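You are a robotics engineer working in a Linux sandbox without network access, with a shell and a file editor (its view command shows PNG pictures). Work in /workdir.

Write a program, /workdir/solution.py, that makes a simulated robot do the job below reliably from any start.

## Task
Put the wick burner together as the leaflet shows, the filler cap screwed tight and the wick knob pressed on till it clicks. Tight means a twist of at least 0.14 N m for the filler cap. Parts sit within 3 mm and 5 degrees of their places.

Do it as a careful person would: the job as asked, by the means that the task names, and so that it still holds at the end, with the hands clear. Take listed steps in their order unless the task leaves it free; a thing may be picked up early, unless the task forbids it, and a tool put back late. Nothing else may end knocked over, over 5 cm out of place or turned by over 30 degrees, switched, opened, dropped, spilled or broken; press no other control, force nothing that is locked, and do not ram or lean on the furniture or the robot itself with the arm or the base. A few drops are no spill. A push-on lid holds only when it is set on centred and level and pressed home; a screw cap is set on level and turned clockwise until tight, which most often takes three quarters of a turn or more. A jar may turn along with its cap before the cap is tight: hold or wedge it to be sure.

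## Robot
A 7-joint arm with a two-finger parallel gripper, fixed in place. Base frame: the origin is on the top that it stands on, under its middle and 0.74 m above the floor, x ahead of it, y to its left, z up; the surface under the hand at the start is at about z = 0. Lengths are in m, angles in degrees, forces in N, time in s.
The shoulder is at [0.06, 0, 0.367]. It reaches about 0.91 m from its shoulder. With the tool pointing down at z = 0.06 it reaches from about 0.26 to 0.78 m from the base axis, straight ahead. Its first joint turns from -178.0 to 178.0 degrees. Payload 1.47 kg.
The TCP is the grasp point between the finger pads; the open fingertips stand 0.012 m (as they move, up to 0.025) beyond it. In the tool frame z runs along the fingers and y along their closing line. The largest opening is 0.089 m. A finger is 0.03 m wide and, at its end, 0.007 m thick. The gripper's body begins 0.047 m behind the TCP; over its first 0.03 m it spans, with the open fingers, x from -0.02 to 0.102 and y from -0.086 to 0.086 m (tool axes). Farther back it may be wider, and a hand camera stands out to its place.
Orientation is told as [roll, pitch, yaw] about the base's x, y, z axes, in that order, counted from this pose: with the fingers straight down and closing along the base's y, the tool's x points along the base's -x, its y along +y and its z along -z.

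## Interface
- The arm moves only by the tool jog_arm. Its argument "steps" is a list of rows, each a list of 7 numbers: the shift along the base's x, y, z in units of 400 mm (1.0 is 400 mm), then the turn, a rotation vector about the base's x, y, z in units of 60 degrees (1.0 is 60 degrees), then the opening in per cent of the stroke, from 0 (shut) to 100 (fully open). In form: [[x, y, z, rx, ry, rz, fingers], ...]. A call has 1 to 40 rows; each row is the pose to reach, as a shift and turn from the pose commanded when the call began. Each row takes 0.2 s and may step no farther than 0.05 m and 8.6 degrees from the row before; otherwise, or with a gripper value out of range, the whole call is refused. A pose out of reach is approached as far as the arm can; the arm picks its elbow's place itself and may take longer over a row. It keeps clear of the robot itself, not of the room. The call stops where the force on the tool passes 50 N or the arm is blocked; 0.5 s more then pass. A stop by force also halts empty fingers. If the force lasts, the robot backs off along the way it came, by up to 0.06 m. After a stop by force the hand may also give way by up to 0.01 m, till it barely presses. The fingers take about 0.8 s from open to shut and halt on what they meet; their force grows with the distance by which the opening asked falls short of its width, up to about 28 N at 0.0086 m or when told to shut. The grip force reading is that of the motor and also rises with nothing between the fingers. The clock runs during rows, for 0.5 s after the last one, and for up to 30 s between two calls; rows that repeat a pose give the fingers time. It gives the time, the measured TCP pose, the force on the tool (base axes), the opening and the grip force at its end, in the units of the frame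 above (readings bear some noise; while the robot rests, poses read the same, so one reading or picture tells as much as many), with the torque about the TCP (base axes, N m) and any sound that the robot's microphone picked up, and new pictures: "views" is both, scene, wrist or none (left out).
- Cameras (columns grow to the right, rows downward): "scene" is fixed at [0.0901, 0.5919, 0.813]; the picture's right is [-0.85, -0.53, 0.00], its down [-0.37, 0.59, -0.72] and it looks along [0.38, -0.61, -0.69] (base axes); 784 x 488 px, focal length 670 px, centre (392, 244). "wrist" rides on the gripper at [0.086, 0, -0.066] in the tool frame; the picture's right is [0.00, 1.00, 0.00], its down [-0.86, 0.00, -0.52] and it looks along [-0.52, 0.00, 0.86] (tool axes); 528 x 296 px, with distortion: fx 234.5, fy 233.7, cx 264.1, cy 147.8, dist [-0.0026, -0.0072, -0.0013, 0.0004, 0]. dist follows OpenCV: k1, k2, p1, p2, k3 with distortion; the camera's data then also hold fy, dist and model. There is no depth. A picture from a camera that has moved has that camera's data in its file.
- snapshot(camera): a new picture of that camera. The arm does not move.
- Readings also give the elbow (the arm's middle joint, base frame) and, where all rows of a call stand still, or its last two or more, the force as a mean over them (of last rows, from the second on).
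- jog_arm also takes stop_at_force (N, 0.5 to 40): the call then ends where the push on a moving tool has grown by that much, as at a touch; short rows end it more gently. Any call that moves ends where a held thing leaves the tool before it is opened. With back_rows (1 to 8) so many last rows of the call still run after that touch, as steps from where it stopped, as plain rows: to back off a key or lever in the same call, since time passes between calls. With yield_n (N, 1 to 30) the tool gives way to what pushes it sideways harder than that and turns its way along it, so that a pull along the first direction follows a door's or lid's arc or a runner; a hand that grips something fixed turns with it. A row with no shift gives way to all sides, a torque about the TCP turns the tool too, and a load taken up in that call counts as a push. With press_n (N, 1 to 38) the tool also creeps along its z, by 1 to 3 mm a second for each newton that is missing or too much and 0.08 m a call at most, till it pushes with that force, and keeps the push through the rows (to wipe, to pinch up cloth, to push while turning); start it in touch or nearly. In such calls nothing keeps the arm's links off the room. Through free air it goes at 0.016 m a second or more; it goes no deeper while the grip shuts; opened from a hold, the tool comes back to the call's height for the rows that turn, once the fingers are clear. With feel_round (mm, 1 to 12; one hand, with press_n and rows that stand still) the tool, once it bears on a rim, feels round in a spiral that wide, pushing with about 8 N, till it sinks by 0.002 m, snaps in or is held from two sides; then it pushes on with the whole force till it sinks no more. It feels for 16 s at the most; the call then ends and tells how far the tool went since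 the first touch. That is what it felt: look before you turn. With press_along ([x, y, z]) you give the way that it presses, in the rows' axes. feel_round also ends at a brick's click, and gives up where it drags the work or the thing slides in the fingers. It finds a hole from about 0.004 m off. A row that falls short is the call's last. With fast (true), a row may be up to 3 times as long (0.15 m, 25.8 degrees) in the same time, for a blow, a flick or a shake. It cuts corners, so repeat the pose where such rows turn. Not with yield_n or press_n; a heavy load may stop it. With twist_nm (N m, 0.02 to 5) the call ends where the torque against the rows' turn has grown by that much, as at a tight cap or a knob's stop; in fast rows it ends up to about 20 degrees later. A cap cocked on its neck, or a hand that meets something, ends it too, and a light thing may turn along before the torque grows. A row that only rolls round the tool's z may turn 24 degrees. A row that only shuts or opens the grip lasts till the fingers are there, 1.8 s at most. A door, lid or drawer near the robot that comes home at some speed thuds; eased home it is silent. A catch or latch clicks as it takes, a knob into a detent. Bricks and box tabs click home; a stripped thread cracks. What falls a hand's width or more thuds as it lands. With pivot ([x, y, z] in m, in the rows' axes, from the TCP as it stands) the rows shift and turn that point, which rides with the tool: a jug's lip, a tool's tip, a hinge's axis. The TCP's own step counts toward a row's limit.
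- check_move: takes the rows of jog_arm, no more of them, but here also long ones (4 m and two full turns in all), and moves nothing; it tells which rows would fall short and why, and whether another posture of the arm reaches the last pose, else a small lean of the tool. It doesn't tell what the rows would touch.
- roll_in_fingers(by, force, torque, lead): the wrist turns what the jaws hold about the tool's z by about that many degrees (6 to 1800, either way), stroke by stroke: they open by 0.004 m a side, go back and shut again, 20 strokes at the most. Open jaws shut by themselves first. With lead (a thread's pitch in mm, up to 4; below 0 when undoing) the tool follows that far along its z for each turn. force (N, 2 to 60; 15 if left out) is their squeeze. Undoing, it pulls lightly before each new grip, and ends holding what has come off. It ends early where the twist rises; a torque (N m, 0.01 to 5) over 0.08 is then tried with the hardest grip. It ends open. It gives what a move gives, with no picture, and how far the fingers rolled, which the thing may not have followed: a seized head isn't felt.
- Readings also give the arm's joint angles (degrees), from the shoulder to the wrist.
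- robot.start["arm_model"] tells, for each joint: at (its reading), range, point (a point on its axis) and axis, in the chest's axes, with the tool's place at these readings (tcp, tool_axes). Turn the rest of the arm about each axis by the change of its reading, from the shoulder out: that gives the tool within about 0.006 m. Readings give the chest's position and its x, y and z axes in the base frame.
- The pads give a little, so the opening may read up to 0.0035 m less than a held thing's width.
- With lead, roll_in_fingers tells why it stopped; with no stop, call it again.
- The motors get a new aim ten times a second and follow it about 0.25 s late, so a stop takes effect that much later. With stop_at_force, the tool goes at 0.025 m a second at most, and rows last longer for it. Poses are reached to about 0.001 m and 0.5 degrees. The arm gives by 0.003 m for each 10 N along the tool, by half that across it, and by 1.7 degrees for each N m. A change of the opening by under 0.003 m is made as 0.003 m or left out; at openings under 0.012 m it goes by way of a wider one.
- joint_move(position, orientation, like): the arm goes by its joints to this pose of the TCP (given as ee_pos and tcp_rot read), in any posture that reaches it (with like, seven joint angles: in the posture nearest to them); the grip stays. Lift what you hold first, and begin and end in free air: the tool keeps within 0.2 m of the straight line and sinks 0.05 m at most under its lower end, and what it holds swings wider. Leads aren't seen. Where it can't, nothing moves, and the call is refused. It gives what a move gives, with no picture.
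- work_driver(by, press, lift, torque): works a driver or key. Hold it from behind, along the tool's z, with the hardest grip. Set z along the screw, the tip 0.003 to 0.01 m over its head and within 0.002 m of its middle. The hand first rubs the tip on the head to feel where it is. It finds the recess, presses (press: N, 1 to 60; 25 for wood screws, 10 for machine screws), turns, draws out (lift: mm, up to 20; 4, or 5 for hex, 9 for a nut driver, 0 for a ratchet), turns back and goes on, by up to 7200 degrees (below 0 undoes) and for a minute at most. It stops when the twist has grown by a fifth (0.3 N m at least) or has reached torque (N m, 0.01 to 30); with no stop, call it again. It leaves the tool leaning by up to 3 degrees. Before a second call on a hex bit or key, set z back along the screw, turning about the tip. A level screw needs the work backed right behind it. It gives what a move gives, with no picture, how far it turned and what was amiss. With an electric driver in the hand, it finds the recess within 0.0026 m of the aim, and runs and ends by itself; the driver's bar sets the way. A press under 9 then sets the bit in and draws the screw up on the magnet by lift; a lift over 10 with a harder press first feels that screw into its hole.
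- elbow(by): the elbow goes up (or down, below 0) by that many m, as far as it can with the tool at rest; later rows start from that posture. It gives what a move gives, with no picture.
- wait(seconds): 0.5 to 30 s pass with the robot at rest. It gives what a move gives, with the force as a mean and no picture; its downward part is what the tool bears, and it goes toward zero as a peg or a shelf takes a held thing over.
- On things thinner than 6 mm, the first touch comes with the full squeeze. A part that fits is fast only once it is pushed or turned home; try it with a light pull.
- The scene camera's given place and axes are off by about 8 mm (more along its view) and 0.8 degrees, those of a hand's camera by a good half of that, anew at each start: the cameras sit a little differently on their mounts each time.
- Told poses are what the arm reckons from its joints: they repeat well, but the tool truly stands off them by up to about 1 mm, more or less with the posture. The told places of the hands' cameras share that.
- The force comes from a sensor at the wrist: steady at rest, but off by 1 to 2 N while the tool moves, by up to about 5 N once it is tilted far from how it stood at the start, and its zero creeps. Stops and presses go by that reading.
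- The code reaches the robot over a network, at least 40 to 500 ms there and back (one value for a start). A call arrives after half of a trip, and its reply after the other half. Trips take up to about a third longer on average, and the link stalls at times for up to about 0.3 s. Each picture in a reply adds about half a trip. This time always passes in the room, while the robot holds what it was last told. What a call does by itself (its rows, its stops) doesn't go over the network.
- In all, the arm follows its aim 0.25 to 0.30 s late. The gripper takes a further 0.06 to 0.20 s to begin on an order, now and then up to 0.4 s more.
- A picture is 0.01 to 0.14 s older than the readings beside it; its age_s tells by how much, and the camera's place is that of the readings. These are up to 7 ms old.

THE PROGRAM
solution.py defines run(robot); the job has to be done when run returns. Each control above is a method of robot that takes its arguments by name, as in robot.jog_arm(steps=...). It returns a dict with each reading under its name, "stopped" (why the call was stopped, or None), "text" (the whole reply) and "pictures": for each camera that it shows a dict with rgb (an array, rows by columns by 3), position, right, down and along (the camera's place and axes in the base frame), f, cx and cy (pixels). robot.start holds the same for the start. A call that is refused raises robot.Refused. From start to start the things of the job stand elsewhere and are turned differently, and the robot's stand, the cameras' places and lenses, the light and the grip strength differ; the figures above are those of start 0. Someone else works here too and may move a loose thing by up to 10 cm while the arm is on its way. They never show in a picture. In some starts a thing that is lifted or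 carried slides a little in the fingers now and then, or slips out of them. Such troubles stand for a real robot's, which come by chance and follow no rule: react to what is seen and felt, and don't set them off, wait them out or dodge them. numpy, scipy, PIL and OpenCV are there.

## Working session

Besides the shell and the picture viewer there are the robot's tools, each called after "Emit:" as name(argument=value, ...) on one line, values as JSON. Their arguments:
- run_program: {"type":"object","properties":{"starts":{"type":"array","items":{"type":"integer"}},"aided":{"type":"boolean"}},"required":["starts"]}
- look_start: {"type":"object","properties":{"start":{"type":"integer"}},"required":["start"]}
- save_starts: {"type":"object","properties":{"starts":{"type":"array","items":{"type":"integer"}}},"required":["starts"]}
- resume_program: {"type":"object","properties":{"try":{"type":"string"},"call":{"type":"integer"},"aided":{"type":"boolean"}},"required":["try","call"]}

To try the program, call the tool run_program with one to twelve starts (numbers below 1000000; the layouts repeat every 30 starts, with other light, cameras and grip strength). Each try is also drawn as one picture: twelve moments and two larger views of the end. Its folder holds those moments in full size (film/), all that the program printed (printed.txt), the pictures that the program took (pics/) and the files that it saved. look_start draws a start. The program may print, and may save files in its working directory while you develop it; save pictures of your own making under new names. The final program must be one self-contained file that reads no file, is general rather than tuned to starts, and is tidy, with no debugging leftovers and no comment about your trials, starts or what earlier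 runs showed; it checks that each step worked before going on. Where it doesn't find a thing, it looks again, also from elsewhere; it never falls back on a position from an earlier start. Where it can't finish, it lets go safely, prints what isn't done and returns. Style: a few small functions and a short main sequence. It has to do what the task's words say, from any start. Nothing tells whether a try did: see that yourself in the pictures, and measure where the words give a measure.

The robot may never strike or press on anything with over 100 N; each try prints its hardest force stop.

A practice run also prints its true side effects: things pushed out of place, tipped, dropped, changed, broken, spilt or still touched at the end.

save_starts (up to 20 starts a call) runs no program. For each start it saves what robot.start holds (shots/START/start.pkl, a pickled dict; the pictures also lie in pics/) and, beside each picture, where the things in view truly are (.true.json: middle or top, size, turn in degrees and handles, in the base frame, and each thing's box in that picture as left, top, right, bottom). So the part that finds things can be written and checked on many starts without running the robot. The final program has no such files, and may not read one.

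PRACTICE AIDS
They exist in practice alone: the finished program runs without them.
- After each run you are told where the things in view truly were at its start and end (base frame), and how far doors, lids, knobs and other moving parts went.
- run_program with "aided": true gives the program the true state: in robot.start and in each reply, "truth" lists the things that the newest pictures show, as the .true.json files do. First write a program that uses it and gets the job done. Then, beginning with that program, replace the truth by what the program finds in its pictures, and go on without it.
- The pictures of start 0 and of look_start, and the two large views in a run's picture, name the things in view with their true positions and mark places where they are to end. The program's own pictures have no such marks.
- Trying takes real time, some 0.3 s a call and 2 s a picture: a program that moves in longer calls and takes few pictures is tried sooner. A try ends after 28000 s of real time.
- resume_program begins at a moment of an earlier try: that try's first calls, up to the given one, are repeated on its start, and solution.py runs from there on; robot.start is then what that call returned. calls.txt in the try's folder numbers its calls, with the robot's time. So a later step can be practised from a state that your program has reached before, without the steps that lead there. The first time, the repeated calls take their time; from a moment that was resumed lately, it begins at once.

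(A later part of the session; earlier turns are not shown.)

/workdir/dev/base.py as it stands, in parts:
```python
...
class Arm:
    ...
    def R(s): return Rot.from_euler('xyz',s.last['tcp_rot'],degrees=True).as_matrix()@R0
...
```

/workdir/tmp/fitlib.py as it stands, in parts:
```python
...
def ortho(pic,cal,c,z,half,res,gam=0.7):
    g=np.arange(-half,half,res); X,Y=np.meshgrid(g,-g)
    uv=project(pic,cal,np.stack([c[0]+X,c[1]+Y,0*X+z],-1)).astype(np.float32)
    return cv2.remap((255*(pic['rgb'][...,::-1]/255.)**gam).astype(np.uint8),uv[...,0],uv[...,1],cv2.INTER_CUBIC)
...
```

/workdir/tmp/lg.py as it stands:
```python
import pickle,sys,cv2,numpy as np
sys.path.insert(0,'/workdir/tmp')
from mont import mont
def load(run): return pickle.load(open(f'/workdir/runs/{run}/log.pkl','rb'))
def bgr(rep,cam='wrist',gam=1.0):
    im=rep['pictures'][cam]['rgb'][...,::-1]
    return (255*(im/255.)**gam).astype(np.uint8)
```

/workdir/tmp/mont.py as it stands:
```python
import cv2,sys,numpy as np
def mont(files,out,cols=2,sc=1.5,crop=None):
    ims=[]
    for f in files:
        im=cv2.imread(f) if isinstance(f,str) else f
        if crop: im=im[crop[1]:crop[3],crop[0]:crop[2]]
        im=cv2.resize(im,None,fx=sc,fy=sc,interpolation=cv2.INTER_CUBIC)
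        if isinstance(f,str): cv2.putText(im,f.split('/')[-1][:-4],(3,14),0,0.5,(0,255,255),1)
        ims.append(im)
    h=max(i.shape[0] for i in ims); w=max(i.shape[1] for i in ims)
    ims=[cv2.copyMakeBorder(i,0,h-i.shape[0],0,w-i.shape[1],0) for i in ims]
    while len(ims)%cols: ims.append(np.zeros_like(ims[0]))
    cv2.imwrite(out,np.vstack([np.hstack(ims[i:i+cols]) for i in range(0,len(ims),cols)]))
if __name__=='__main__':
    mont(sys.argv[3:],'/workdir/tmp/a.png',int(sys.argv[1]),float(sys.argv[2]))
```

```bash
cd /workdir && head -10 runs/007_start17/printed.txt
```

```text
knob [ 0.146 -0.036  0.   ]
    -75 it found no way there; nothing moved
    -50 -64 25:r2 body 0.028 | 35:r2 body 0.029 | 45:r2 body 0.029 | 55:r2 body 0.025 | 65:r2 body 0.017 | 75:OK
    -25 -39 25:r2 body 0.012 | 35:r2 body 0.003 | 45:r3 body 0.063 | 55:OK | 65:OK | 75:OK
    -12 -26 25:r2 body 0.009 | 35:r3 body 0.058 | 45:r3 body 0.005 | 55:OK | 65:OK | 75:OK
    12 -2 25:r2 body 0.021 | 35:r3 body 0.036 | 45:r1 joint 7 0.021 | 55:OK | 65:OK | 75:OK
    25 it found no way there; nothing moved
    50 36 25:r2 body 0.014 | 35:r3 body 0.076 | 45:r3 body 0.058 | 55:r3 body 0.006 | 65:OK | 75:OK
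    75 61 25:r2 body 0.05 | 35:r2 body 0.038 | 45:r2 body 0.026 | 55:r2 body 0.018 | 65:r2 body 0.01 | 75:r3 body 0.025
    100 86 25:r2 body 0.079 | 35:r2 body 0.084 | 45:r2 body 0.077 | 55:r2 body 0.075 | 65:r2 body 0.074 | 75:r2 body 0.085
```

```bash
cd /workdir
python3 - <<'EOF'
import sys,json; sys.path.insert(0,'/workdir/tmp')
from lg import *; from fitlib import *
cal=np.array([-1.5e-3,-4e-4,-4.6e-3,-9.5e-3,-2.3e-3,-4.9e-3])
L=dict(load('005_start0'))
def grid(im,half,res):
    n=im.shape[0]
    for v in np.arange(-half,half+1e-9,0.01):
        k=int(round((v+half)/res)); col=(0,0,255) if abs(v)<1e-6 else (255,255,0)
        im[:6,min(k,n-1)]=col; im[min(k,n-1),:6]=col; im[n//2-2:n//2+3,min(k,n-1)]=col; im[min(k,n-1),n//2-2:n//2+3]=col
    return im
w=lambda n:L[n]['pictures']['wrist']
ims=[grid(ortho(w('pan support'),cal,[0.851,-0.244],0.012,0.1,0.0003),0.1,0.0003)]
B=[r['pictures']['wrist'] for t,r in load('006_start0')]
ims.append(grid(ortho(B[4],cal,[0.501,-0.1095],0.066,0.1,0.0003),0.1,0.0003))
mont(ims,'/workdir/tmp/a.png',2,1)
for i in range(30):
    t=json.load(open(f'/workdir/shots/{i}/pics/000_scene.true.json'))['things']+json.load(open(f'/workdir/shots/{i}/pics/000_wrist.true.json'))['things']
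    D={x['name']:x for x in t}
    wr=[np.hypot(x['centre'][0]-0.06,x['centre'][1]) for x in t if x['name']=='stove wick']
    s='%d wick min r(from shoulder) %.3f'%(i,min(wr))
    if 'leaflet' in D:
        y=np.radians(D['stove tank']['yaw']+180); R=np.array([[np.cos(y),np.sin(y)],[-np.sin(y),np.cos(y)]])
        s+=' leaflet in tank frame %s dyaw %d'%((R@(np.array(D['leaflet']['centre'][:2])-D['stove tank']['centre'][:2])).round(3),(D['leaflet']['yaw']-D['stove tank']['yaw']+180)%360-180)
    print(s)
EOF
```

```text
0 wick min r(from shoulder) 0.247
1 wick min r(from shoulder) 0.199
2 wick min r(from shoulder) 0.213
3 wick min r(from shoulder) 0.196
4 wick min r(from shoulder) 0.215
5 wick min r(from shoulder) 0.185 leaflet in tank frame [-0.177 -0.286] dyaw -4
6 wick min r(from shoulder) 0.208
7 wick min r(from shoulder) 0.201
8 wick min r(from shoulder) 0.196 leaflet in tank frame [-0.153 -0.296] dyaw 15
9 wick min r(from shoulder) 0.204
10 wick min r(from shoulder) 0.190 leaflet in tank frame [-0.123 -0.305] dyaw 3
11 wick min r(from shoulder) 0.229
12 wick min r(from shoulder) 0.301 leaflet in tank frame [-0.031 -0.371] dyaw 1
13 wick min r(from shoulder) 0.355 leaflet in tank frame [-0.056 -0.327] dyaw -1
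14 wick min r(from shoulder) 0.219
15 wick min r(from shoulder) 0.192 leaflet in tank frame [-0.056 -0.352] dyaw 3
16 wick min r(from shoulder) 0.209 leaflet in tank frame [-0.088 -0.352] dyaw 3
17 wick min r(from shoulder) 0.209 leaflet in tank frame [-0.037 -0.363] dyaw 12
18 wick min r(from shoulder) 0.192
19 wick min r(from shoulder) 0.196
20 wick min r(from shoulder) 0.193 leaflet in tank frame [-0.207 -0.257] dyaw 0
21 wick min r(from shoulder) 0.251 leaflet in tank frame [-0.154 -0.267] dyaw -1
22 wick min r(from shoulder) 0.220 leaflet in tank frame [-0.147 -0.386] dyaw -3
23 wick min r(from shoulder) 0.216
24 wick min r(from shoulder) 0.202 leaflet in tank frame [-0.115 -0.311] dyaw -2
25 wick min r(from shoulder) 0.199 leaflet in tank frame [-0.071 -0.299] dyaw -11
26 wick min r(from shoulder) 0.206 leaflet in tank frame [-0.089 -0.339] dyaw -7
27 wick min r(from shoulder) 0.217 leaflet in tank frame [-0.053 -0.298] dyaw -2
28 wick min r(from shoulder) 0.313
29 wick min r(from shoulder) 0.211
```

View /workdir/tmp/a.png

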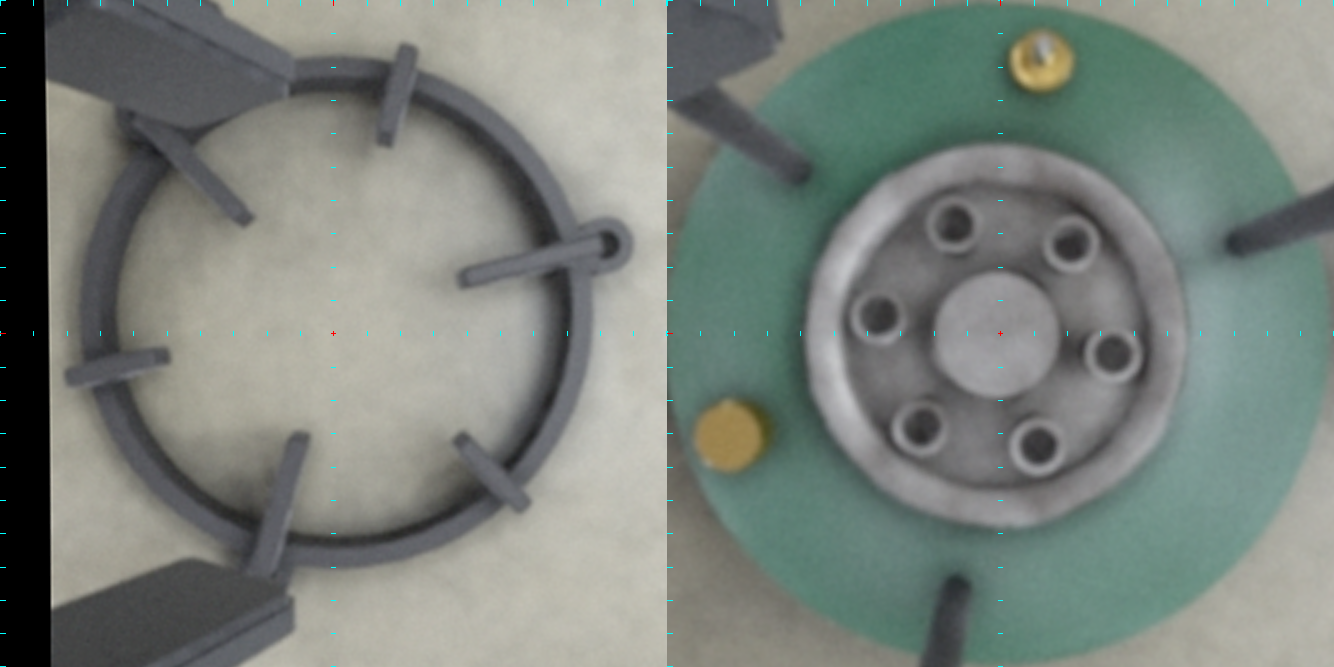

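```bash
cd /workdir && cat > dev/p0_head.py <<'EOF'
"""Assembles the wick burner in the leaflet's order: wicks, filler cap, knob, sleeves, spreader, shield, pan support.

Lengths are in m and angles in degrees. A pose is [x, y, z, rotation vector] in the base frame, with the
origin at the middle of a part's foot. The hand is aimed by its heading (the way its camera sticks out) and
its lean about the closing line (above 0 the camera rises).
"""
from collections import namedtuple

import cv2
import numpy as np
from scipy.optimize import least_squares
from scipy.spatial.transform import Rotation

UP = np.array([0.0, 0.0, 1.0])


class Trouble(Exception):
    """A step did not work."""


def turn(vector):
    return Rotation.from_rotvec(vector, degrees=True).as_matrix()


def polar(radius, angle, z=0.0):
    angle = np.radians(angle)
    return np.stack(np.broadcast_arrays(radius * np.cos(angle), radius * np.sin(angle), z), -1)


def bearing(vector):
    return np.degrees(np.arctan2(vector[1], vector[0]))


def wrap(angle, period=360):
    return (angle + period / 2) % period - period / 2


def apart(a, b):
    """Level distance."""
    return np.linalg.norm(np.asarray(a)[..., :2] - np.asarray(b)[..., :2], axis=-1)


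def upright(point, yaw=0.0):
    return np.array([*point[:3], 0.0, 0.0, yaw])


def placed(points, pose):
    return np.asarray(points) @ turn(pose[3:]).T + pose[:3]


EOF
cat > dev/p2_vision.py <<'EOF'
# ---------------------------------------------------------------- seeing

class Shot:
    """A picture with its camera. mount is the camera's true offset: shift and turn in its own axes."""

    def __init__(self, picture, mount=np.zeros(6), hidden=()):
        self.data, self.mount = picture, mount
        self.rgb = cv2.GaussianBlur(picture["rgb"].astype(np.float32), (0, 0), 0.6)
        self.free = np.zeros(self.rgb.shape[:2], np.uint8)
        self.free[3:-3, 3:-3] = 1
        for corners in hidden:
            hull = cv2.convexHull(np.int32(self.project(corners).round()))
            cv2.fillConvexPoly(self.free, hull, 0)
            cv2.polylines(self.free, [hull], True, 0, 5)

    def camera(self, mount=None):
        mount = self.mount if mount is None else mount
        axes = np.array([self.data[k] for k in ("right", "down", "along")]).T
        return self.data["position"] + axes @ mount[:3], axes @ turn(mount[3:])

    def project(self, points, mount=None):
        eye, axes = self.camera(mount)
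        seen = (points - eye) @ axes
        x, y = np.moveaxis(np.clip(seen[..., :2] / np.maximum(seen[..., 2:], 1e-3), -1.6, 1.6), -1, 0)
        k1, k2, p1, p2, k3 = self.data.get("dist", np.zeros(5))
        r2 = x * x + y * y
        gain = 1 + r2 * (k1 + r2 * (k2 + r2 * k3))
        column = self.data["f"] * (x * gain + 2 * p1 * x * y + p2 * (r2 + 2 * x * x))
        row = self.data.get("fy", self.data["f"]) * (y * gain + p1 * (r2 + 2 * y * y) + 2 * p2 * x * y)
        return np.stack([column + self.data["cx"], row + self.data["cy"]], -1)

    def colour(self, pixels):
        return cv2.remap(self.rgb, pixels.astype(np.float32), None, cv2.INTER_LINEAR, borderMode=cv2.BORDER_REPLICATE)

    def shows(self, pixels):
        return cv2.remap(self.free, pixels.astype(np.float32), None, cv2.INTER_NEAREST) > 0

    def contrast(self, pixels, normals, tones, width):
        """How much more of its tone the inner side of each edge has, from -1 to 1."""
        step = np.log((self.colour(pixels - width * normals) + 8) / (self.colour(pixels + width * normals) + 8))
        return np.tanh((step * tones).sum(-1) / 0.15)


def inside(points, solids, margin=0.0):
    """Which points lie in any of the solids."""
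    hit = np.zeros(points.shape[:-1], bool)
    for s in solids:
        radius = apart(points, s.at)
        hit |= (radius < s.r + margin) & (radius > s.bore - margin if s.bore else True) \
            & (points[..., 2] > s.z0 - margin) & (points[..., 2] < s.z1 + margin)
    return hit


def outline(shape, pose, shot):
    """The edges that a shot shows of a shape: points in the shape's frame, outward normals in the picture, tones."""
    eye = (shot.camera()[0] - pose[:3]) @ turn(pose[3:])
    points, along, outward, tones = (np.concatenate(part) for part in zip(*(edge(eye) for edge in shape.edges)))
    rays = (eye - points) / np.linalg.norm(eye - points, axis=1, keepdims=True)
    sight = points[:, None] + rays[:, None] * (0.001 * 1.09 ** np.arange(56))[:, None]
    pixels, ahead, beside = (shot.project(placed(points + 1e-4 * d, pose)) for d in (0, along, outward))
    normals = (ahead - pixels)[:, ::-1] * [1, -1]
    normals *= np.sign(((beside - pixels) * normals).sum(1, keepdims=True))
    normals /= np.linalg.norm(normals, axis=1, keepdims=True) + 1e-12
    clear = ~inside(sight, shape.solids, -3e-4).any(1)
    return points[clear], normals[clear], tones[clear]


def match(shape, pose, shots, shifts=np.zeros((1, 3))):
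    """How well the shape's edges show, up to 1, at each shift from the pose. Unseen edges count for little."""
    total, weight = 0.0, 1e-9
    for shot in shots:
        points, normals, tones = outline(shape, pose, shot)
        if len(points):
            pixels = shot.project(placed(points, pose) + shifts[:, None])
            shown = shot.shows(pixels)
            total = total + (shot.contrast(pixels, normals, tones, 1.2) * shown).mean(1)
            weight = weight + shown.mean(1)
    return total / np.maximum(weight, 0.5) + np.zeros(len(shifts))


def search(shape, shots, middle, span, step, yaws=(0,)):
    """The upright poses at which the shape shows best within span of middle: (match, pose), best first."""
    def grid(count, pitch):
        ticks = (np.arange(count) - (count - 1) / 2) * pitch
        return np.array([(x, y, 0) for x in ticks for y in ticks])

    count = int(np.ceil(min(2 * span, 0.06) / step))
    shifts, found = grid(count, step), []
    for tile in grid(int(np.ceil(2 * span / (count * step))), count * step):
        for yaw in yaws:
            pose = upright(middle[:3] + tile, yaw)
            scores = match(shape, pose, shots, shifts)
            found.append((scores.max(), upright(pose[:3] + shifts[scores.argmax()], yaw)))
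    return sorted(found, key=lambda entry: -entry[0])


def trace(shape, pose, shot, reach):
    """Pairs points of the shape's outline with the nearest fitting edge pixels within reach."""
    points, normals, tones = outline(shape, pose, shot)
    offsets = np.arange(-reach, reach + 0.1, 0.25)
    across = normals[:, None]
    pixels = shot.project(placed(points, pose))[:, None] + offsets[:, None] * across
    if not len(points):
        return points, normals, normals
    slope = np.linalg.norm(shot.colour(pixels - 0.6 * across) - shot.colour(pixels + 0.6 * across), axis=-1)
    peak = (slope[:, 1:-1] >= slope[:, :-2]) & (slope[:, 1:-1] > slope[:, 2:])
    fitting = shot.contrast(pixels, across, tones[:, None], 1.0) > 0.25
    merit = (slope * fitting * shot.shows(pixels) / (1 + (offsets / reach) ** 2))[:, 1:-1] * peak
    each, best = np.arange(len(points)), merit.argmax(1) + 1
    before, top, after = (slope[each, best + k] for k in (-1, 0, 1))
    nudge = 0.125 * (after - before) / np.maximum(2 * top - before - after, 1e-6)
    good = merit.max(1) > 3
    return points[good], normals[good], (pixels[each, best] + nudge[:, None] * normals)[good]


def refine(shape, pose, shots, freedom, reaches=(4, 2.5, 1.5, 1.5), calibrate=False):
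    """Fits the pose to the pictures. Each row of freedom is a way in which it may differ, at its likely size.

    With calibrate, the shots' mount is fitted too.
    """
    rows = np.array(freedom, float)
    start, mount = pose, shots[0].mount.copy()
    leeway = np.diag([0.004] * 3 + [0.5] * 3)[:6 * calibrate]

    def unpack(x):
        change = x[:len(rows)] @ rows
        angles = Rotation.from_matrix(turn(change[3:]) @ turn(start[3:])).as_rotvec(degrees=True)
        return np.r_[start[:3] + change[:3], angles], mount + x[len(rows):] @ leeway

    def misfit(x):
        trial, trial_mount = unpack(x)
        return np.concatenate([((shot.project(placed(points, trial), trial_mount) - pixels) * normals).sum(1)
                               for shot, (points, normals, pixels) in zip(shots, pairs)] + [0.5 * x])

    x = np.zeros(len(rows) + len(leeway))
    for reach in reaches:
        pairs = [trace(shape, pose, shot, reach) for shot in shots]
        x = least_squares(misfit, x, loss="soft_l1", f_scale=0.2 * reach, diff_step=None, xtol=1e-4).x
        pose, shots[0].mount[:] = unpack(x)
    return pose


EOF
cat > dev/p1_shapes.py <<'EOF'
# ---------------------------------------------------------------- the parts' shapes

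Solid = namedtuple("Solid", "r z0 z1 at bore", defaults=(np.zeros(3), 0.0))
Shape = namedtuple("Shape", "solids edges")
LIGHT = np.ones(3) / 3
DARK = -LIGHT
BRASS = np.array([0.5, 0.3, -0.8])
RED = np.array([1.0, -1.0, 0.0])
GREEN = -RED


def rim(r, z, tone, half=0, at=np.zeros(3)):
    """A level circle with more of tone inside it; half keeps the part that faces the eye (1) or faces away (-1)."""
    outward = polar(1, np.linspace(0, 360, int(16 + 800 * r), endpoint=False))
    points = at + r * outward + z * UP

    def edge(eye):
        keep = half * ((eye - points) * outward).sum(1) >= 0
        return points[keep], np.cross(UP, outward[keep]), outward[keep], np.tile(tone, (keep.sum(), 1))
    return edge


def line(start, end, outward, tone):
    count = int(3 + 150 * np.linalg.norm(end - start))
    along = (end - start) / np.linalg.norm(end - start)
    return np.linspace(start, end, count), *(np.tile(v, (count, 1)) for v in (along, outward, tone))


def flanks(r, z0, z1, tone, at=np.zeros(3)):
    """The two lines that bound an upright cylinder as the eye sees it."""
    def edge(eye):
        spread = np.degrees(np.arccos(min(1.0, r / apart(eye, at))))
        sides = polar(1, bearing(eye - at) + np.array([-spread, spread]))
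        lines = [line(at + r * side + z0 * UP, at + r * side + z1 * UP, side, tone) for side in sides]
        return [np.concatenate(part)[:None if spread else 0] for part in zip(*lines)]
    return edge


def blade(angle, r0, r1, z0, z1, thickness):
    """The two long edges of a dark, upright plate that runs along a radius."""
    def edge(eye):
        lines = []
        for side in polar(1, angle + np.array([-90, 90])):
            z = z0 if eye @ side > thickness / 2 else z1
            lines.append(line(*(polar(np.array([r0, r1]), angle, z) + side * thickness / 2), side, DARK))
        return [np.concatenate(part) for part in zip(*lines)]
    return edge


EOF
cat > tmp/dims.py <<'EOF'
import sys; sys.path.insert(0,'/workdir/tmp')
from lg import *
for f in ('p0_head','p1_shapes','p2_vision'): exec(open(f'/workdir/dev/{f}.py').read())
def show(shape,pose,shot,sc=3,half=None,gam=0.7,tr=True):
    im=cv2.resize((255*(shot.data['rgb'][...,::-1]/255.)**gam).astype(np.uint8),None,fx=sc,fy=sc,interpolation=cv2.INTER_CUBIC)
    pts,n,t=outline(shape,pose,shot); u=shot.project(placed(pts,pose))
    im[cv2.resize(shot.free,None,fx=sc,fy=sc,interpolation=cv2.INTER_NEAREST)==0,0]=160
    for q in (u+0.5)*sc-0.5: cv2.circle(im,(int(round(q[0])),int(round(q[1]))),1,(0,0,255),-1)
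    if tr:
        for q in (trace(shape,pose,shot,1.5)[2]+0.5)*sc-0.5: cv2.circle(im,(int(round(q[0])),int(round(q[1]))),1,(0,255,0),-1)
    if half:
        c=np.clip(((u.min(0)+u.max(0))/2).astype(int),half,np.array(shot.free.shape[::-1])-half); im=im[max(0,(c[1]-half)*sc):(c[1]+half)*sc,max(0,(c[0]-half)*sc):(c[0]+half)*sc]
    return im
def edge_dims(shape,pose,shots,names=None,reach=2.5):
    """per edge: best (dr,dz) by linear fit"""
    for k,e in enumerate(shape.edges):
        A=[];b=[];tot=0
        for s in shots:
            sh=Shape(shape.solids,[e])
            try: pts,n,px=trace(sh,pose,s,reach)
            except Exception as ex: continue
            if not len(pts): continue
            eye=(s.camera()[0]-pose[:3])@turn(pose[3:]); P,T,O,_=e(eye); tot+=len(outline(sh,pose,s)[0])
            O=O[np.linalg.norm(pts[:,None]-P[None],axis=2).argmin(1)]
            u=s.project(placed(pts,pose))
            A.append(np.c_[((s.project(placed(pts+1e-3*O,pose))-u)*n).sum(1),((s.project(placed(pts+1e-3*UP,pose))-u)*n).sum(1)]); b.append(((px-u)*n).sum(1))
        if not A: print(k,'none'); continue
        A=np.vstack(A);b=np.concatenate(b)
        r=least_squares(lambda x:np.r_[A@x-b,0.1*x],[0,0],loss='soft_l1',f_scale=0.3)
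        print(k,names[k] if names else '','n',len(b),'/',tot,'dr,dz mm',r.x.round(2),'mad',np.median(np.abs(A@r.x-b)).round(2))
FLAT=[[.01,0,0,0,0,0],[0,.01,0,0,0,0],[0,0,0,0,0,5]]
EOF
cat > tmp/t1.py <<'EOF'
exec(open('/workdir/tmp/dims.py').read())
TUBES=polar(0.0333,30+60*np.arange(6)); POSTS=polar(0.0825,60+120*np.arange(3)); NECK=polar(0.086,120); SP=polar(0.086,0)
sol=[Solid(0.104,0,0.05),Solid(0.057,0.05,0.066,bore=0.047),Solid(0.0185,0.05,0.069),Solid(0.0105,0.05,0.0655,NECK),Solid(0.003,0.05,0.07,SP)]+[Solid(0.007,0.05,0.081,t) for t in TUBES]+[Solid(0.005,0.05,0.16,p) for p in POSTS]
E=[('tank',rim(0.104,0.05,GREEN,-1)),('dish',rim(0.057,0.066,RED,-1)),('dish in',rim(0.047,0.066,DARK,-1)),('boss',rim(0.0185,0.069,LIGHT)),('neck',rim(0.0105,0.0655,BRASS,-1,NECK)),('neck side',flanks(0.0105,0.055,0.064,BRASS,NECK)),('bush',rim(0.0095,0.055,BRASS,0,SP))]
E+=[('tube o',rim(0.007,0.081,LIGHT,0,t)) for t in TUBES]+[('tube i',rim(0.005,0.081,DARK,0,t)) for t in TUBES]+[('post',flanks(0.005,0.06,0.155,DARK,p)) for p in POSTS]
TANK=Shape(sol,[e for _,e in E])
mount=np.array([-1.5e-3,-4e-4,-4.6e-3,-0.544,-0.13,-0.28])
pics=[r['pictures']['wrist'] for run in ('005_start0','006_start0') for t,r in load(run) if t in('tank','spindle')]
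shots=[Shot(p,mount) for p in pics]
for s in shots:
    cv2.fillPoly(s.free,[np.array([[155,192],[172,192],[186,240],[165,296],[60,296],[100,265]]),np.array([[387,192],[368,192],[352,240],[372,296],[480,296],[440,265]])],0)
pose=upright([0.501,-0.1095,0],80.8)
import time;t=time.time()
pose=refine(TANK,pose,shots,FLAT); print(pose,time.time()-t)
edge_dims(TANK,pose,shots,[n for n,_ in E])
mont([show(TANK,pose,shots[i],3,110) for i in (2,5,9,13)],'/workdir/tmp/a.png',2,1)
EOF
python3 tmp/t1.py
```

```text
[ 0.50070595 -0.10952333  0.          0.          0.         80.78747551] 0.9302682876586914
0 tank n 544 / 1097 dr,dz mm [1.22 0.97] mad 0.45
1 dish n 593 / 630 dr,dz mm [-0.37  1.3 ] mad 0.52
2 dish in n 484 / 495 dr,dz mm [-0.29  0.33] mad 0.47
3 boss n 381 / 384 dr,dz mm [-0.19  0.33] mad 0.38
4 neck n 164 / 175 dr,dz mm [-0.64  0.85] mad 0.36
5 neck side n 92 / 108 dr,dz mm [-0.79 -0.  ] mad 0.64
6 bush n 253 / 307 dr,dz mm [-0.45  1.77] mad 0.57
7 tube o n 246 / 294 dr,dz mm [1.01 0.38] mad 0.48
8 tube o n 221 / 294 dr,dz mm [1.   0.38] mad 0.48
9 tube o n 226 / 294 dr,dz mm [0.95 0.35] mad 0.45
10 tube o n 232 / 294 dr,dz mm [0.93 0.22] mad 0.46
11 tube o n 250 / 294 dr,dz mm [1.   0.17] mad 0.39
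12 tube o n 277 / 294 dr,dz mm [0.98 0.32] mad 0.44
13 tube i n 277 / 280 dr,dz mm [-0.03  0.41] mad 0.46
14 tube i n 272 / 280 dr,dz mm [0.01 0.65] mad 0.4
15 tube i n 268 / 280 dr,dz mm [-0.03  0.63] mad 0.39
16 tube i n 266 / 280 dr,dz mm [-0.03  0.48] mad 0.4
17 tube i n 274 / 280 dr,dz mm [0.01 0.45] mad 0.39
18 tube i n 273 / 280 dr,dz mm [-0.03  0.37] mad 0.37
19 post n 377 / 442 dr,dz mm [-0.06 -0.01] mad 0.31
20 post n 393 / 442 dr,dz mm [-0.1  -0.01] mad 0.36
21 post n 386 / 442 dr,dz mm [-0.04 -0.03] mad 0.41
```

View /workdir/tmp/a.png

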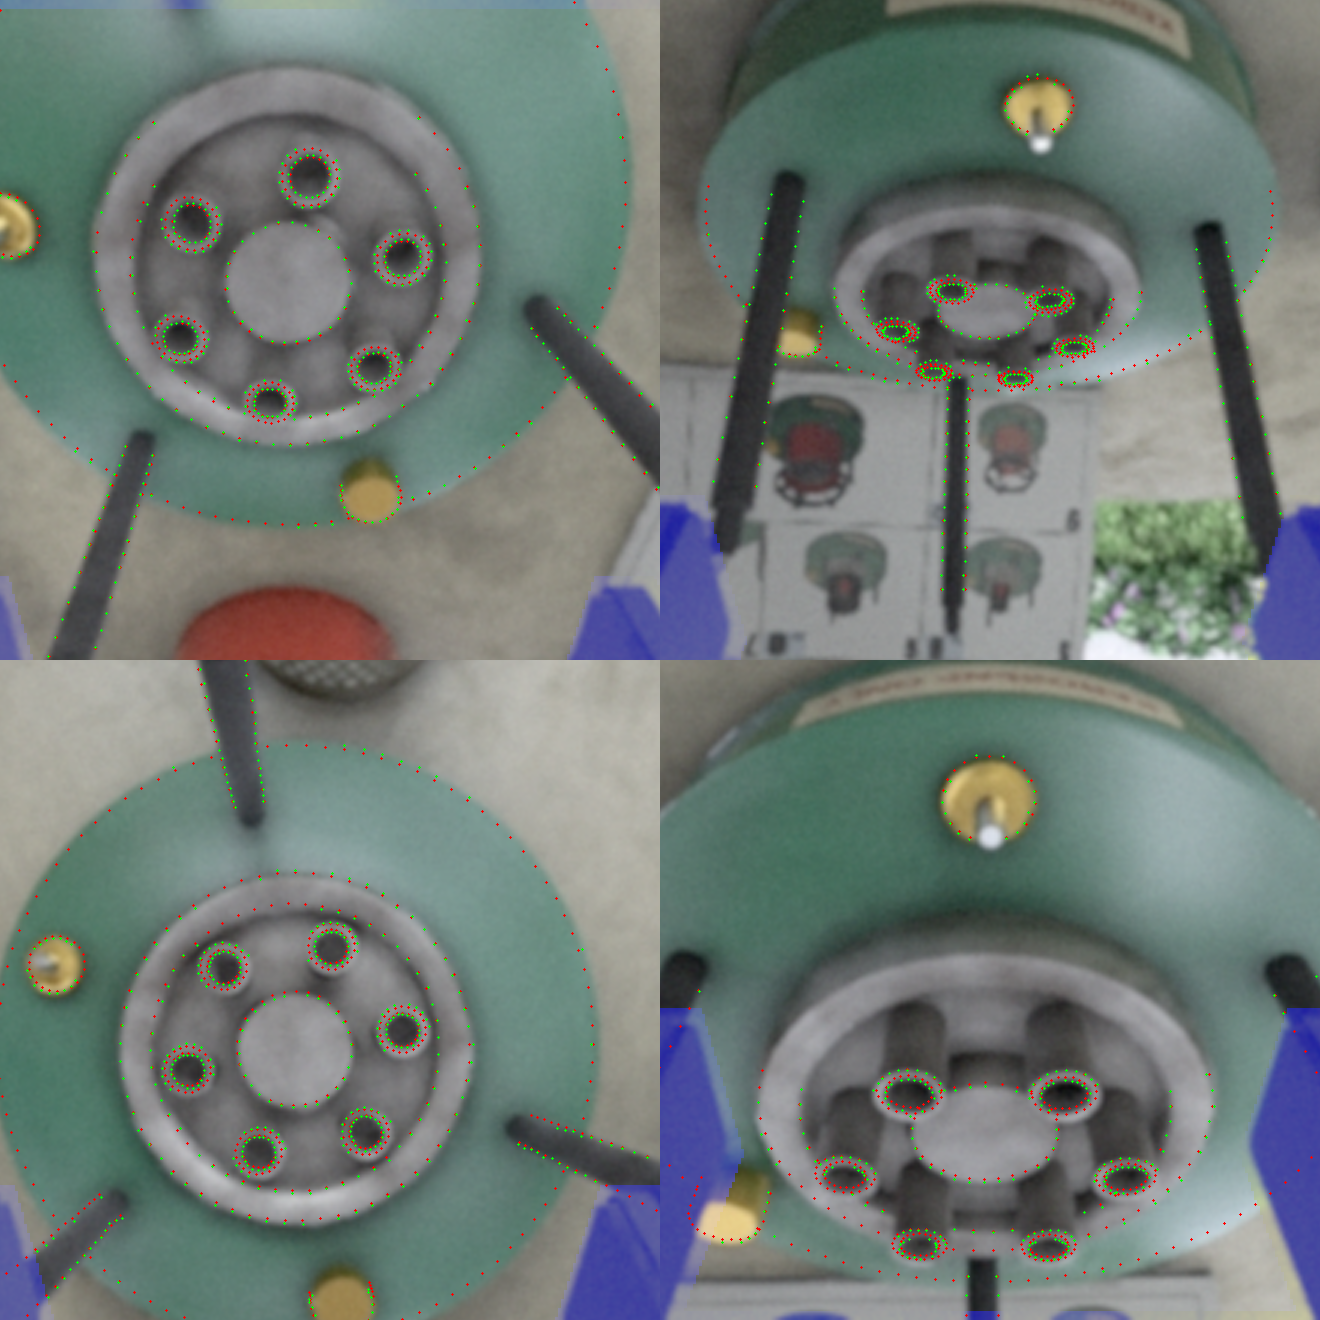

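```bash
cd /workdir && cat > tmp/ba2.py <<'EOF'
exec(open('/workdir/tmp/dims.py').read())
import copy
def fit_dims(make,D,groups,free,iters=4,intr=False,reach=2.0,verbose=True,fixmount=False):
    """groups: list of dict(shots,pose,mount). linearised BA on dims + pose(x,y,yaw) + mount"""
    names=list(free)
    for it in range(iters):
        shape=make(D); rows=[];rhs=[];ids=[]
        nG=len(groups); nP=len(names)+nG*9+3
        pert=[make({**D,n:D[n]+1e-5}) for n in names]
        for gi,g in enumerate(groups):
            pose=g['pose']
            for si,s in enumerate(g['shots']):
                eye=(s.camera()[0]-pose[:3])@turn(pose[3:])
                for k,e in enumerate(shape.edges):
                    P=e(eye)[0]
                    if not len(P): continue
                    pts,n,px=trace(Shape(shape.solids,[e]),pose,s,reach)
                    if not len(pts): continue
                    idx=np.linalg.norm(pts[:,None]-P[None],axis=2).argmin(1)
                    u=s.project(placed(pts,pose)); J=np.zeros((len(pts),nP)); f=lambda v:((v-u)*n).sum(1)
                    for j,ps in enumerate(pert):
                        Q=ps.edges[k](eye)[0]
                        if len(Q)==len(P): J[:,j]=f(s.project(placed(Q[idx],pose)))*100
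                    o=len(names)+gi*9
                    for j,d in enumerate(([1e-3,0,0,0,0,0],[0,1e-3,0,0,0,0],[0,0,0,0,0,.1])): J[:,o+j]=f(s.project(placed(pts,pose+d)))
                    if not fixmount:
                      for j in range(6):
                        d=np.zeros(6); d[j]=1e-3 if j<3 else 0.1; J[:,o+3+j]=f(s.project(placed(pts,pose),s.mount+d))
                    if intr:
                        J[:,-3]=((u-[s.data['cx'],s.data['cy']])*n).sum(1)*0.01; J[:,-2]=n[:,0]; J[:,-1]=n[:,1]
                    rows.append(J); rhs.append(f(px)); ids.append(np.c_[np.full(len(pts),gi),np.full(len(pts),si),np.full(len(pts),k),n])
        A=np.vstack(rows); b=np.concatenate(rhs); ids=np.vstack(ids); w=np.ones(len(b))
        for _ in range(8):
            x=np.linalg.solve(A.T@(A*w[:,None])+0.02*np.eye(nP),A.T@(w*b)); r=b-A@x; w=1/(1+(r/0.4)**2)
        for j,nm in enumerate(names): D[nm]+=x[j]*1e-3
        for gi,g in enumerate(groups):
            o=len(names)+gi*9; g['pose']=g['pose']+[x[o]*1e-3,x[o+1]*1e-3,0,0,0,x[o+2]*.1]; g['shots'][0].mount[:]+=x[o+3:o+9]*[1e-3,1e-3,1e-3,.1,.1,.1]
            if intr:
                for s in g['shots']: s.data['f']*=1+x[-3]*.01; s.data['fy']*=1+x[-3]*.01; s.data['cx']+=x[-2]; s.data['cy']+=x[-1]
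    if verbose:
        print({k:round(float(D[k])*1e3,2) for k in names},'mad',np.median(np.abs(r)).round(3))
        for gi,g in enumerate(groups):
            s=g['shots'][0]; print(g['pose'].round(4),s.mount.round(4),[round(s.data[k],2) for k in('f','cx','cy')])
            out=[]
            for si in range(len(g['shots'])):
                m=(ids[:,0]==gi)&(ids[:,1]==si); N=ids[m,3:]
                if m.sum()>5: out.append(np.linalg.solve(N.T@(N*w[m,None]),N.T@(w[m]*r[m])).round(2).tolist())
            print('  per-view shift px',out)
        print('  per-edge mad',[float(np.median(np.abs(r[ids[:,2]==k])).round(2)) if (ids[:,2]==k).any() else None for k in range(len(shape.edges))])
    return D
def tank(D):
    TUBES=polar(D['rt'],30+60*np.arange(6)); POSTS=polar(D['rp'],60+120*np.arange(3)); NECK=polar(D['rn'],120); SP=polar(D['rs'],0)
    sol=[Solid(D['R']-.001,0,D['Z']),Solid(D['do']-.0005,0.05,D['dz'],bore=D['di']),Solid(D['br'],0.05,D['bz']),Solid(D['nr'],0.05,D['nz'],NECK),Solid(0.003,0.05,0.07,SP)]+[Solid(D['to'],0.05,D['tz'],t) for t in TUBES]+[Solid(D['pr'],0.05,0.16,p) for p in POSTS]
    E=[rim(D['R'],D['Z'],GREEN,-1),rim(D['do'],D['dz'],RED,-1),rim(D['di'],D['dz'],DARK,-1),rim(D['br'],D['bz'],LIGHT),rim(D['nr'],D['nz'],BRASS,-1,NECK),rim(D['ur'],D['uz'],BRASS,0,SP),rim(D['sr'],D['sz'],LIGHT,0,SP)]
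    E+=[rim(D['to'],D['tz'],LIGHT,0,t) for t in TUBES]+[rim(D['ti'],D['tz'],DARK,0,t) for t in TUBES]+[flanks(D['pr'],0.06,0.155,DARK,p) for p in POSTS]
    return Shape(sol,E)
D0=dict(rt=.0333,rp=.0825,rn=.086,rs=.086,R=.105,Z=.051,do=.0567,dz=.067,di=.047,br=.0183,bz=.0693,nr=.010,nz=.066,ur=.009,uz=.0567,sr=.0025,sz=.07,to=.008,ti=.005,tz=.0814,pr=.005)
def fingers(s): cv2.fillPoly(s.free,[np.array([[152,190],[174,190],[188,240],[165,296],[60,296],[100,265]]),np.array([[390,190],[366,190],[350,240],[372,296],[480,296],[440,265]])],0); return s
if __name__=='__main__':
  for intr in (False,True):
    mount=np.array([-1.5e-3,-4e-4,-4.6e-3,-0.544,-0.13,-0.28])
    pics=[r['pictures']['wrist'] for run in ('005_start0','006_start0') for t,r in load(run) if t in('tank','spindle')]
    G=[dict(shots=[fingers(Shot(p,mount)) for p in pics],pose=upright([0.501,-0.1095,0],80.8))]
    fit_dims(tank,dict(D0),G,D0,intr=intr)
EOF
python3 tmp/ba2.py
```

```text
{'rt': 33.0, 'rp': 81.9, 'rn': 86.0, 'rs': 85.94, 'R': 105.66, 'Z': 49.21, 'do': 56.39, 'dz': 65.45, 'di': 46.36, 'br': 18.16, 'bz': 67.88, 'nr': 9.74, 'nz': 64.28, 'ur': 9.13, 'uz': 56.25, 'sr': 2.16, 'sz': 69.72, 'to': 7.94, 'ti': 5.01, 'tz': 79.9, 'pr': 4.9} mad 0.254
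[ 0.5009 -0.1095  0.      0.      0.     80.8739] [-0.0022 -0.0004 -0.0021 -0.2804  0.0742 -0.3275] [234.5, 264.1, 147.8]
  per-view shift px [[0.01, 0.02], [0.06, -0.13], [-0.09, -0.11], [0.09, 0.15], [-0.12, 0.14], [-0.08, -0.05], [-0.06, -0.06], [-0.1, -0.0], [0.02, -0.03], [0.2, -0.0], [0.21, 0.02], [-0.06, 0.01], [-0.03, -0.08], [-0.17, 0.07]]
  per-edge mad [0.27, 0.29, 0.36, 0.2, 0.2, 0.33, 0.32, 0.26, 0.26, 0.24, 0.3, 0.23, 0.21, 0.31, 0.27, 0.23, 0.26, 0.2, 0.21, 0.26, 0.22, 0.22]
{'rt': 33.04, 'rp': 81.96, 'rn': 86.1, 'rs': 86.0, 'R': 105.76, 'Z': 49.21, 'do': 56.43, 'dz': 65.49, 'di': 46.4, 'br': 18.19, 'bz': 67.89, 'nr': 9.73, 'nz': 64.28, 'ur': 9.13, 'uz': 56.23, 'sr': 2.16, 'sz': 69.71, 'to': 7.95, 'ti': 5.02, 'tz': 79.86, 'pr': 4.91} mad 0.251
[ 0.5009 -0.1095  0.      0.      0.     80.8707] [-0.0021 -0.0005 -0.0017 -0.1591  0.1373 -0.3204] [np.float64(234.02), np.float64(264.47), np.float64(147.09)]
  per-view shift px [[0.01, 0.02], [0.06, -0.15], [-0.09, -0.12], [0.09, 0.14], [-0.11, 0.13], [-0.09, -0.01], [-0.06, -0.04], [-0.11, 0.02], [0.02, -0.03], [0.2, 0.0], [0.21, 0.03], [-0.07, 0.02], [-0.04, -0.07], [-0.15, 0.05]]
  per-edge mad [0.27, 0.28, 0.38, 0.2, 0.21, 0.34, 0.3, 0.24, 0.25, 0.23, 0.29, 0.21, 0.2, 0.31, 0.25, 0.21, 0.25, 0.22, 0.24, 0.25, 0.21, 0.22]
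```

```bash
cd /workdir
cat > dev/p3_arm.py <<'EOF'
# ---------------------------------------------------------------- the arm

STROKE = 0.089
HIGH = 0.30
SHOULDER = np.array([0.06, 0.0, 0.367])
LENS, GAZE = np.array([0.086, 0.0, -0.066]), np.array([-0.515, 0.0, 0.857])


def attitude(heading, lean=0.0):
    """The tool's axes, as columns."""
    return turn(heading * UP) @ np.diag([1.0, -1.0, -1.0]) @ turn([0, lean, 0])


def heading_of(axes):
    return bearing(axes[:, 1]) + 90


def outward_of(tcp, axes):
    """The bearing of the wrist from the shoulder. With the heading along it, the last joint is in mid range."""
    return bearing(tcp - 0.27 * axes[:, 2] - SHOULDER)


def fingertip(gap):
    """How far the fingers reach beyond the TCP."""
    return np.sqrt(0.055 ** 2 - (gap / 2 - 0.009) ** 2) - 0.030


def finger_boxes(gap):
    """Boxes (low corner, high corner) in the tool frame that enclose both fingers and their links."""
    tip, y = fingertip(gap), gap / 2
    one = [([-0.015, y, tip - 0.018], [0.015, y + 0.007, tip]),
           ([-0.016, y, tip - 0.038], [0.016, y + 0.013, tip - 0.018]),
           ([-0.017, y, tip - 0.052], [0.017, y + 0.028, tip - 0.038]),
           ([-0.020, y, -0.085], [0.020, y + 0.040, tip - 0.052])]
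    return [np.array(box) * [1, side, 1] for box in one for side in (1, -1)]


def box_points(box, pitch):
    ticks = [np.linspace(a, b, 2 + int(abs(b - a) / pitch)) for a, b in zip(*box)]
    return np.stack(np.meshgrid(*ticks), -1).reshape(-1, 3)


class Arm:
    def __init__(self, robot):
        self.robot, self.reply, self.opening = robot, robot.start, STROKE
        self.mount = np.zeros(6)

    @property
    def tcp(self):
        return np.array(self.reply["ee_pos"])

    @property
    def axes(self):
        return Rotation.from_euler("xyz", self.reply["tcp_rot"], degrees=True).as_matrix() @ np.diag([-1, 1, -1])

    @property
    def gap(self):
        return self.reply["finger_gap"]

    def path(self, stops, pace, sweep=8.0):
        """Poses on straight lines through the stops, turning the way round that the last joint allows."""
        tcp, axes, poses = self.tcp, self.axes, []
        outward, joint = outward_of(tcp, axes), self.reply["joint angles"][6]
        heading = outward - joint + wrap(heading_of(axes) - outward + joint)
        for end, end_axes in stops:
            outward = outward_of(end, end_axes)
            spin = outward + wrap(heading_of(end_axes) - outward) - heading
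            spin = wrap(spin) if abs(wrap(spin)) < 5 else spin
            tilt = Rotation.from_matrix((turn(spin * UP) @ axes).T @ end_axes).as_rotvec(degrees=True)
            count = int(max(np.linalg.norm(end - tcp) / pace, (abs(spin) + np.linalg.norm(tilt)) / sweep)) + 1
            poses += [(tcp + s * (end - tcp), turn(s * spin * UP) @ axes @ turn(s * tilt))
                      for s in np.arange(1, count + 1) / count]
            tcp, axes, heading = end, end_axes, heading + spin
        return poses

    def rows(self, poses):
        return [[*((tcp - self.tcp) / 0.4).tolist(),
                 *(Rotation.from_matrix(axes @ self.axes.T).as_rotvec(degrees=True) / 60).tolist(),
                 float(np.clip(100 * self.opening / STROKE, 0, 100))] for tcp, axes in poses]

    def reaches(self, stops):
        return "every row is in reach" in self.robot.check_move(steps=self.rows(self.path(stops, 0.2, 45)))["text"]

    def follow(self, stops, pace=0.035, rest=0, **options):
        """Moves through the stops. Tells whether it got there without being stopped."""
        poses = self.path(stops, pace)
        poses += poses[-1:] * rest
        while poses:
            count = 40 if pace < 0.01 else 18
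            self.reply = self.robot.jog_arm(steps=self.rows(poses[:count]), **options)
            if self.reply["stopped"] or "out of reach" in self.reply["text"]:
                return False
            poses = poses[count:]
        return True

    def move(self, tcp, axes=None, **options):
        return self.follow([(tcp, self.axes if axes is None else axes)], **options)

    def route(self, tcp, axes):
        """Stops that lead to a pose over the top of everything."""
        def raised(point):
            return np.array([point[0], point[1], max(point[2], HIGH)])
        return [(raised(self.tcp), self.axes), (raised(tcp), axes), (tcp, axes)]

    def travel(self, tcp, axes):
        rise, over, down = self.route(tcp, axes)
        arrived = self.follow([rise, over])
        wrist = self.tcp - 0.27 * self.axes[:, 2] - SHOULDER
        if abs(np.cross(wrist, self.reply["elbow"] - SHOULDER)[2]) > 0.1 * np.linalg.norm(wrist[:2]):
            self.reply = self.robot.elbow(by=0.15)
        return (arrived or self.follow([over])) and self.follow([down], rest=1)

    def set_opening(self, opening):
        self.opening = opening
        self.reply = self.robot.jog_arm(steps=self.rows([(self.tcp, self.axes)] * 3))

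    def shot(self):
        """A picture from the hand camera, with the fingers masked."""
        picture = self.robot.snapshot(camera="wrist")["pictures"]["wrist"]
        fingers = [self.tcp + box_points(box, 1) @ self.axes.T for box in finger_boxes(self.gap)]
        return Shot(picture, self.mount, fingers)

    def view(self, point, heading, lean, distance):
        """Looks at a point from a distance."""
        axes = attitude(heading, lean)
        self.travel(point - axes @ (LENS + distance * GAZE), axes)
        return self.shot()


EOF
cat > dev/devlog.py <<'EOF'
import pickle
LOG=[]
def things(rep):
    D={}
    for t in rep.get('truth',[]): D.setdefault(t['name'],[]).append(t)
    return D
class Spy:
    def __init__(s,robot): s._r=robot; s.start=robot.start; s.Refused=robot.Refused; s.last=robot.start; s.tag=''; s.n=0; s.verbose=False
    def __getattr__(s,name):
        f=getattr(s._r,name)
        def g(**kw):
            rep=f(**kw); s.n+=1
            if name=='snapshot':
                LOG.append((s.tag,dict(s.last,pictures=rep['pictures'],truth=rep.get('truth'),call=s.n)))
            elif name!='check_move':
                s.last=rep
                extra=[l for l in rep['text'].split('\n') if l.split(':')[0] not in ('time_s','ee_pos','tcp_rot','force','ft_torque','finger_gap','grip_force','joint angles','elbow','chest position','chest axes','mean force',"joints allow a turn about the tool's z of")]
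                if s.verbose or extra: print('  #%d %s t=%.0f'%(s.n,name[:4],rep['time_s']),rep['ee_pos'],rep['tcp_rot'],'F',rep['force'],'T',rep['ft_torque'],'gap',rep['finger_gap'],rep['grip_force'],{k:v for k,v in kw.items() if k!='steps'} or '',extra or '')
            return rep
        return g
def dump(): pickle.dump(LOG,open('log.pkl','wb'))
EOF
cat > dev/e5.py <<'EOF'
def run(robot):
    robot=Spy(robot); arm=Arm(robot); T=things(robot.start)
    P=lambda n,i=0: np.array(T[n][i]['centre'])*[1,1,0]
    LOG.append(('start',robot.start))
    c=P('stove tank'); az=bearing(c-SHOULDER); u=T['stove tank'][0]['yaw']+180
    arm.move(np.r_[arm.tcp[:2],0.38]); 
    def view(tag,*a): robot.tag=tag; arm.view(*a); print(tag,arm.reply['time_s'],arm.tcp,arm.reply['joint angles'])
    view('first',c+0.06*UP,az,10,0.33)
    for rel,lean,d in ((-110,-10,0.25),(-35,15,0.23),(40,0,0.24),(115,15,0.23)): view('tank',c+0.075*UP,az+rel,lean,d)
    view('near',c+polar(0.24,u+180)+polar(0.03,u+90),u+90,20,0.45)
    view('near',c+polar(0.24,u+180)+polar(0.03,u+90),u,15,0.45)
    view('far',c+polar(0.26,u)+polar(0.03,u+90),u,28,0.43)
    view('far',c+polar(0.22,u)+polar(0.03,u+90),u+50,20,0.43)
    for n,z,d in (('narrow burner sleeve',0.06,0.17),('wide burner sleeve',0.06,0.19),('flame spreader',0.015,0.22),('filler cap',0.01,0.2),('pan support',0.01,0.22),('wind shield',0.08,0.2)):
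        if n not in T: continue
        p=P(n); a=bearing(p-SHOULDER); far=np.linalg.norm(p)>0.78
        for rel,lean in (((0,35),(25,50),(-25,45)) if far else ((0,25),(60,5)) if n!='wind shield' else ((0,0),(60,10))):
            view(n,p+z*UP,a+rel,lean,d)
    p=np.mean([P('stove wick',i) for i in range(len(T['stove wick']))],0); a=bearing(p-SHOULDER)
    for rel,lean in ((0,-10),(70,0)): view('wick',p+0.03*UP,a+rel,lean,0.2)
    if 'wick knob' in T:
        p=P('wick knob')
        for h,lean in ((bearing(p)+195,45),(bearing(p)+10,-15)): view('knob',p+0.01*UP,h,lean,0.24)
    arm.travel(c+0.3*UP,attitude(az))
    dump()
EOF
cat dev/p0_head.py dev/p1_shapes.py dev/p2_vision.py dev/p3_arm.py dev/devlog.py dev/e5.py > solution.py
```

```text
(no output)
```

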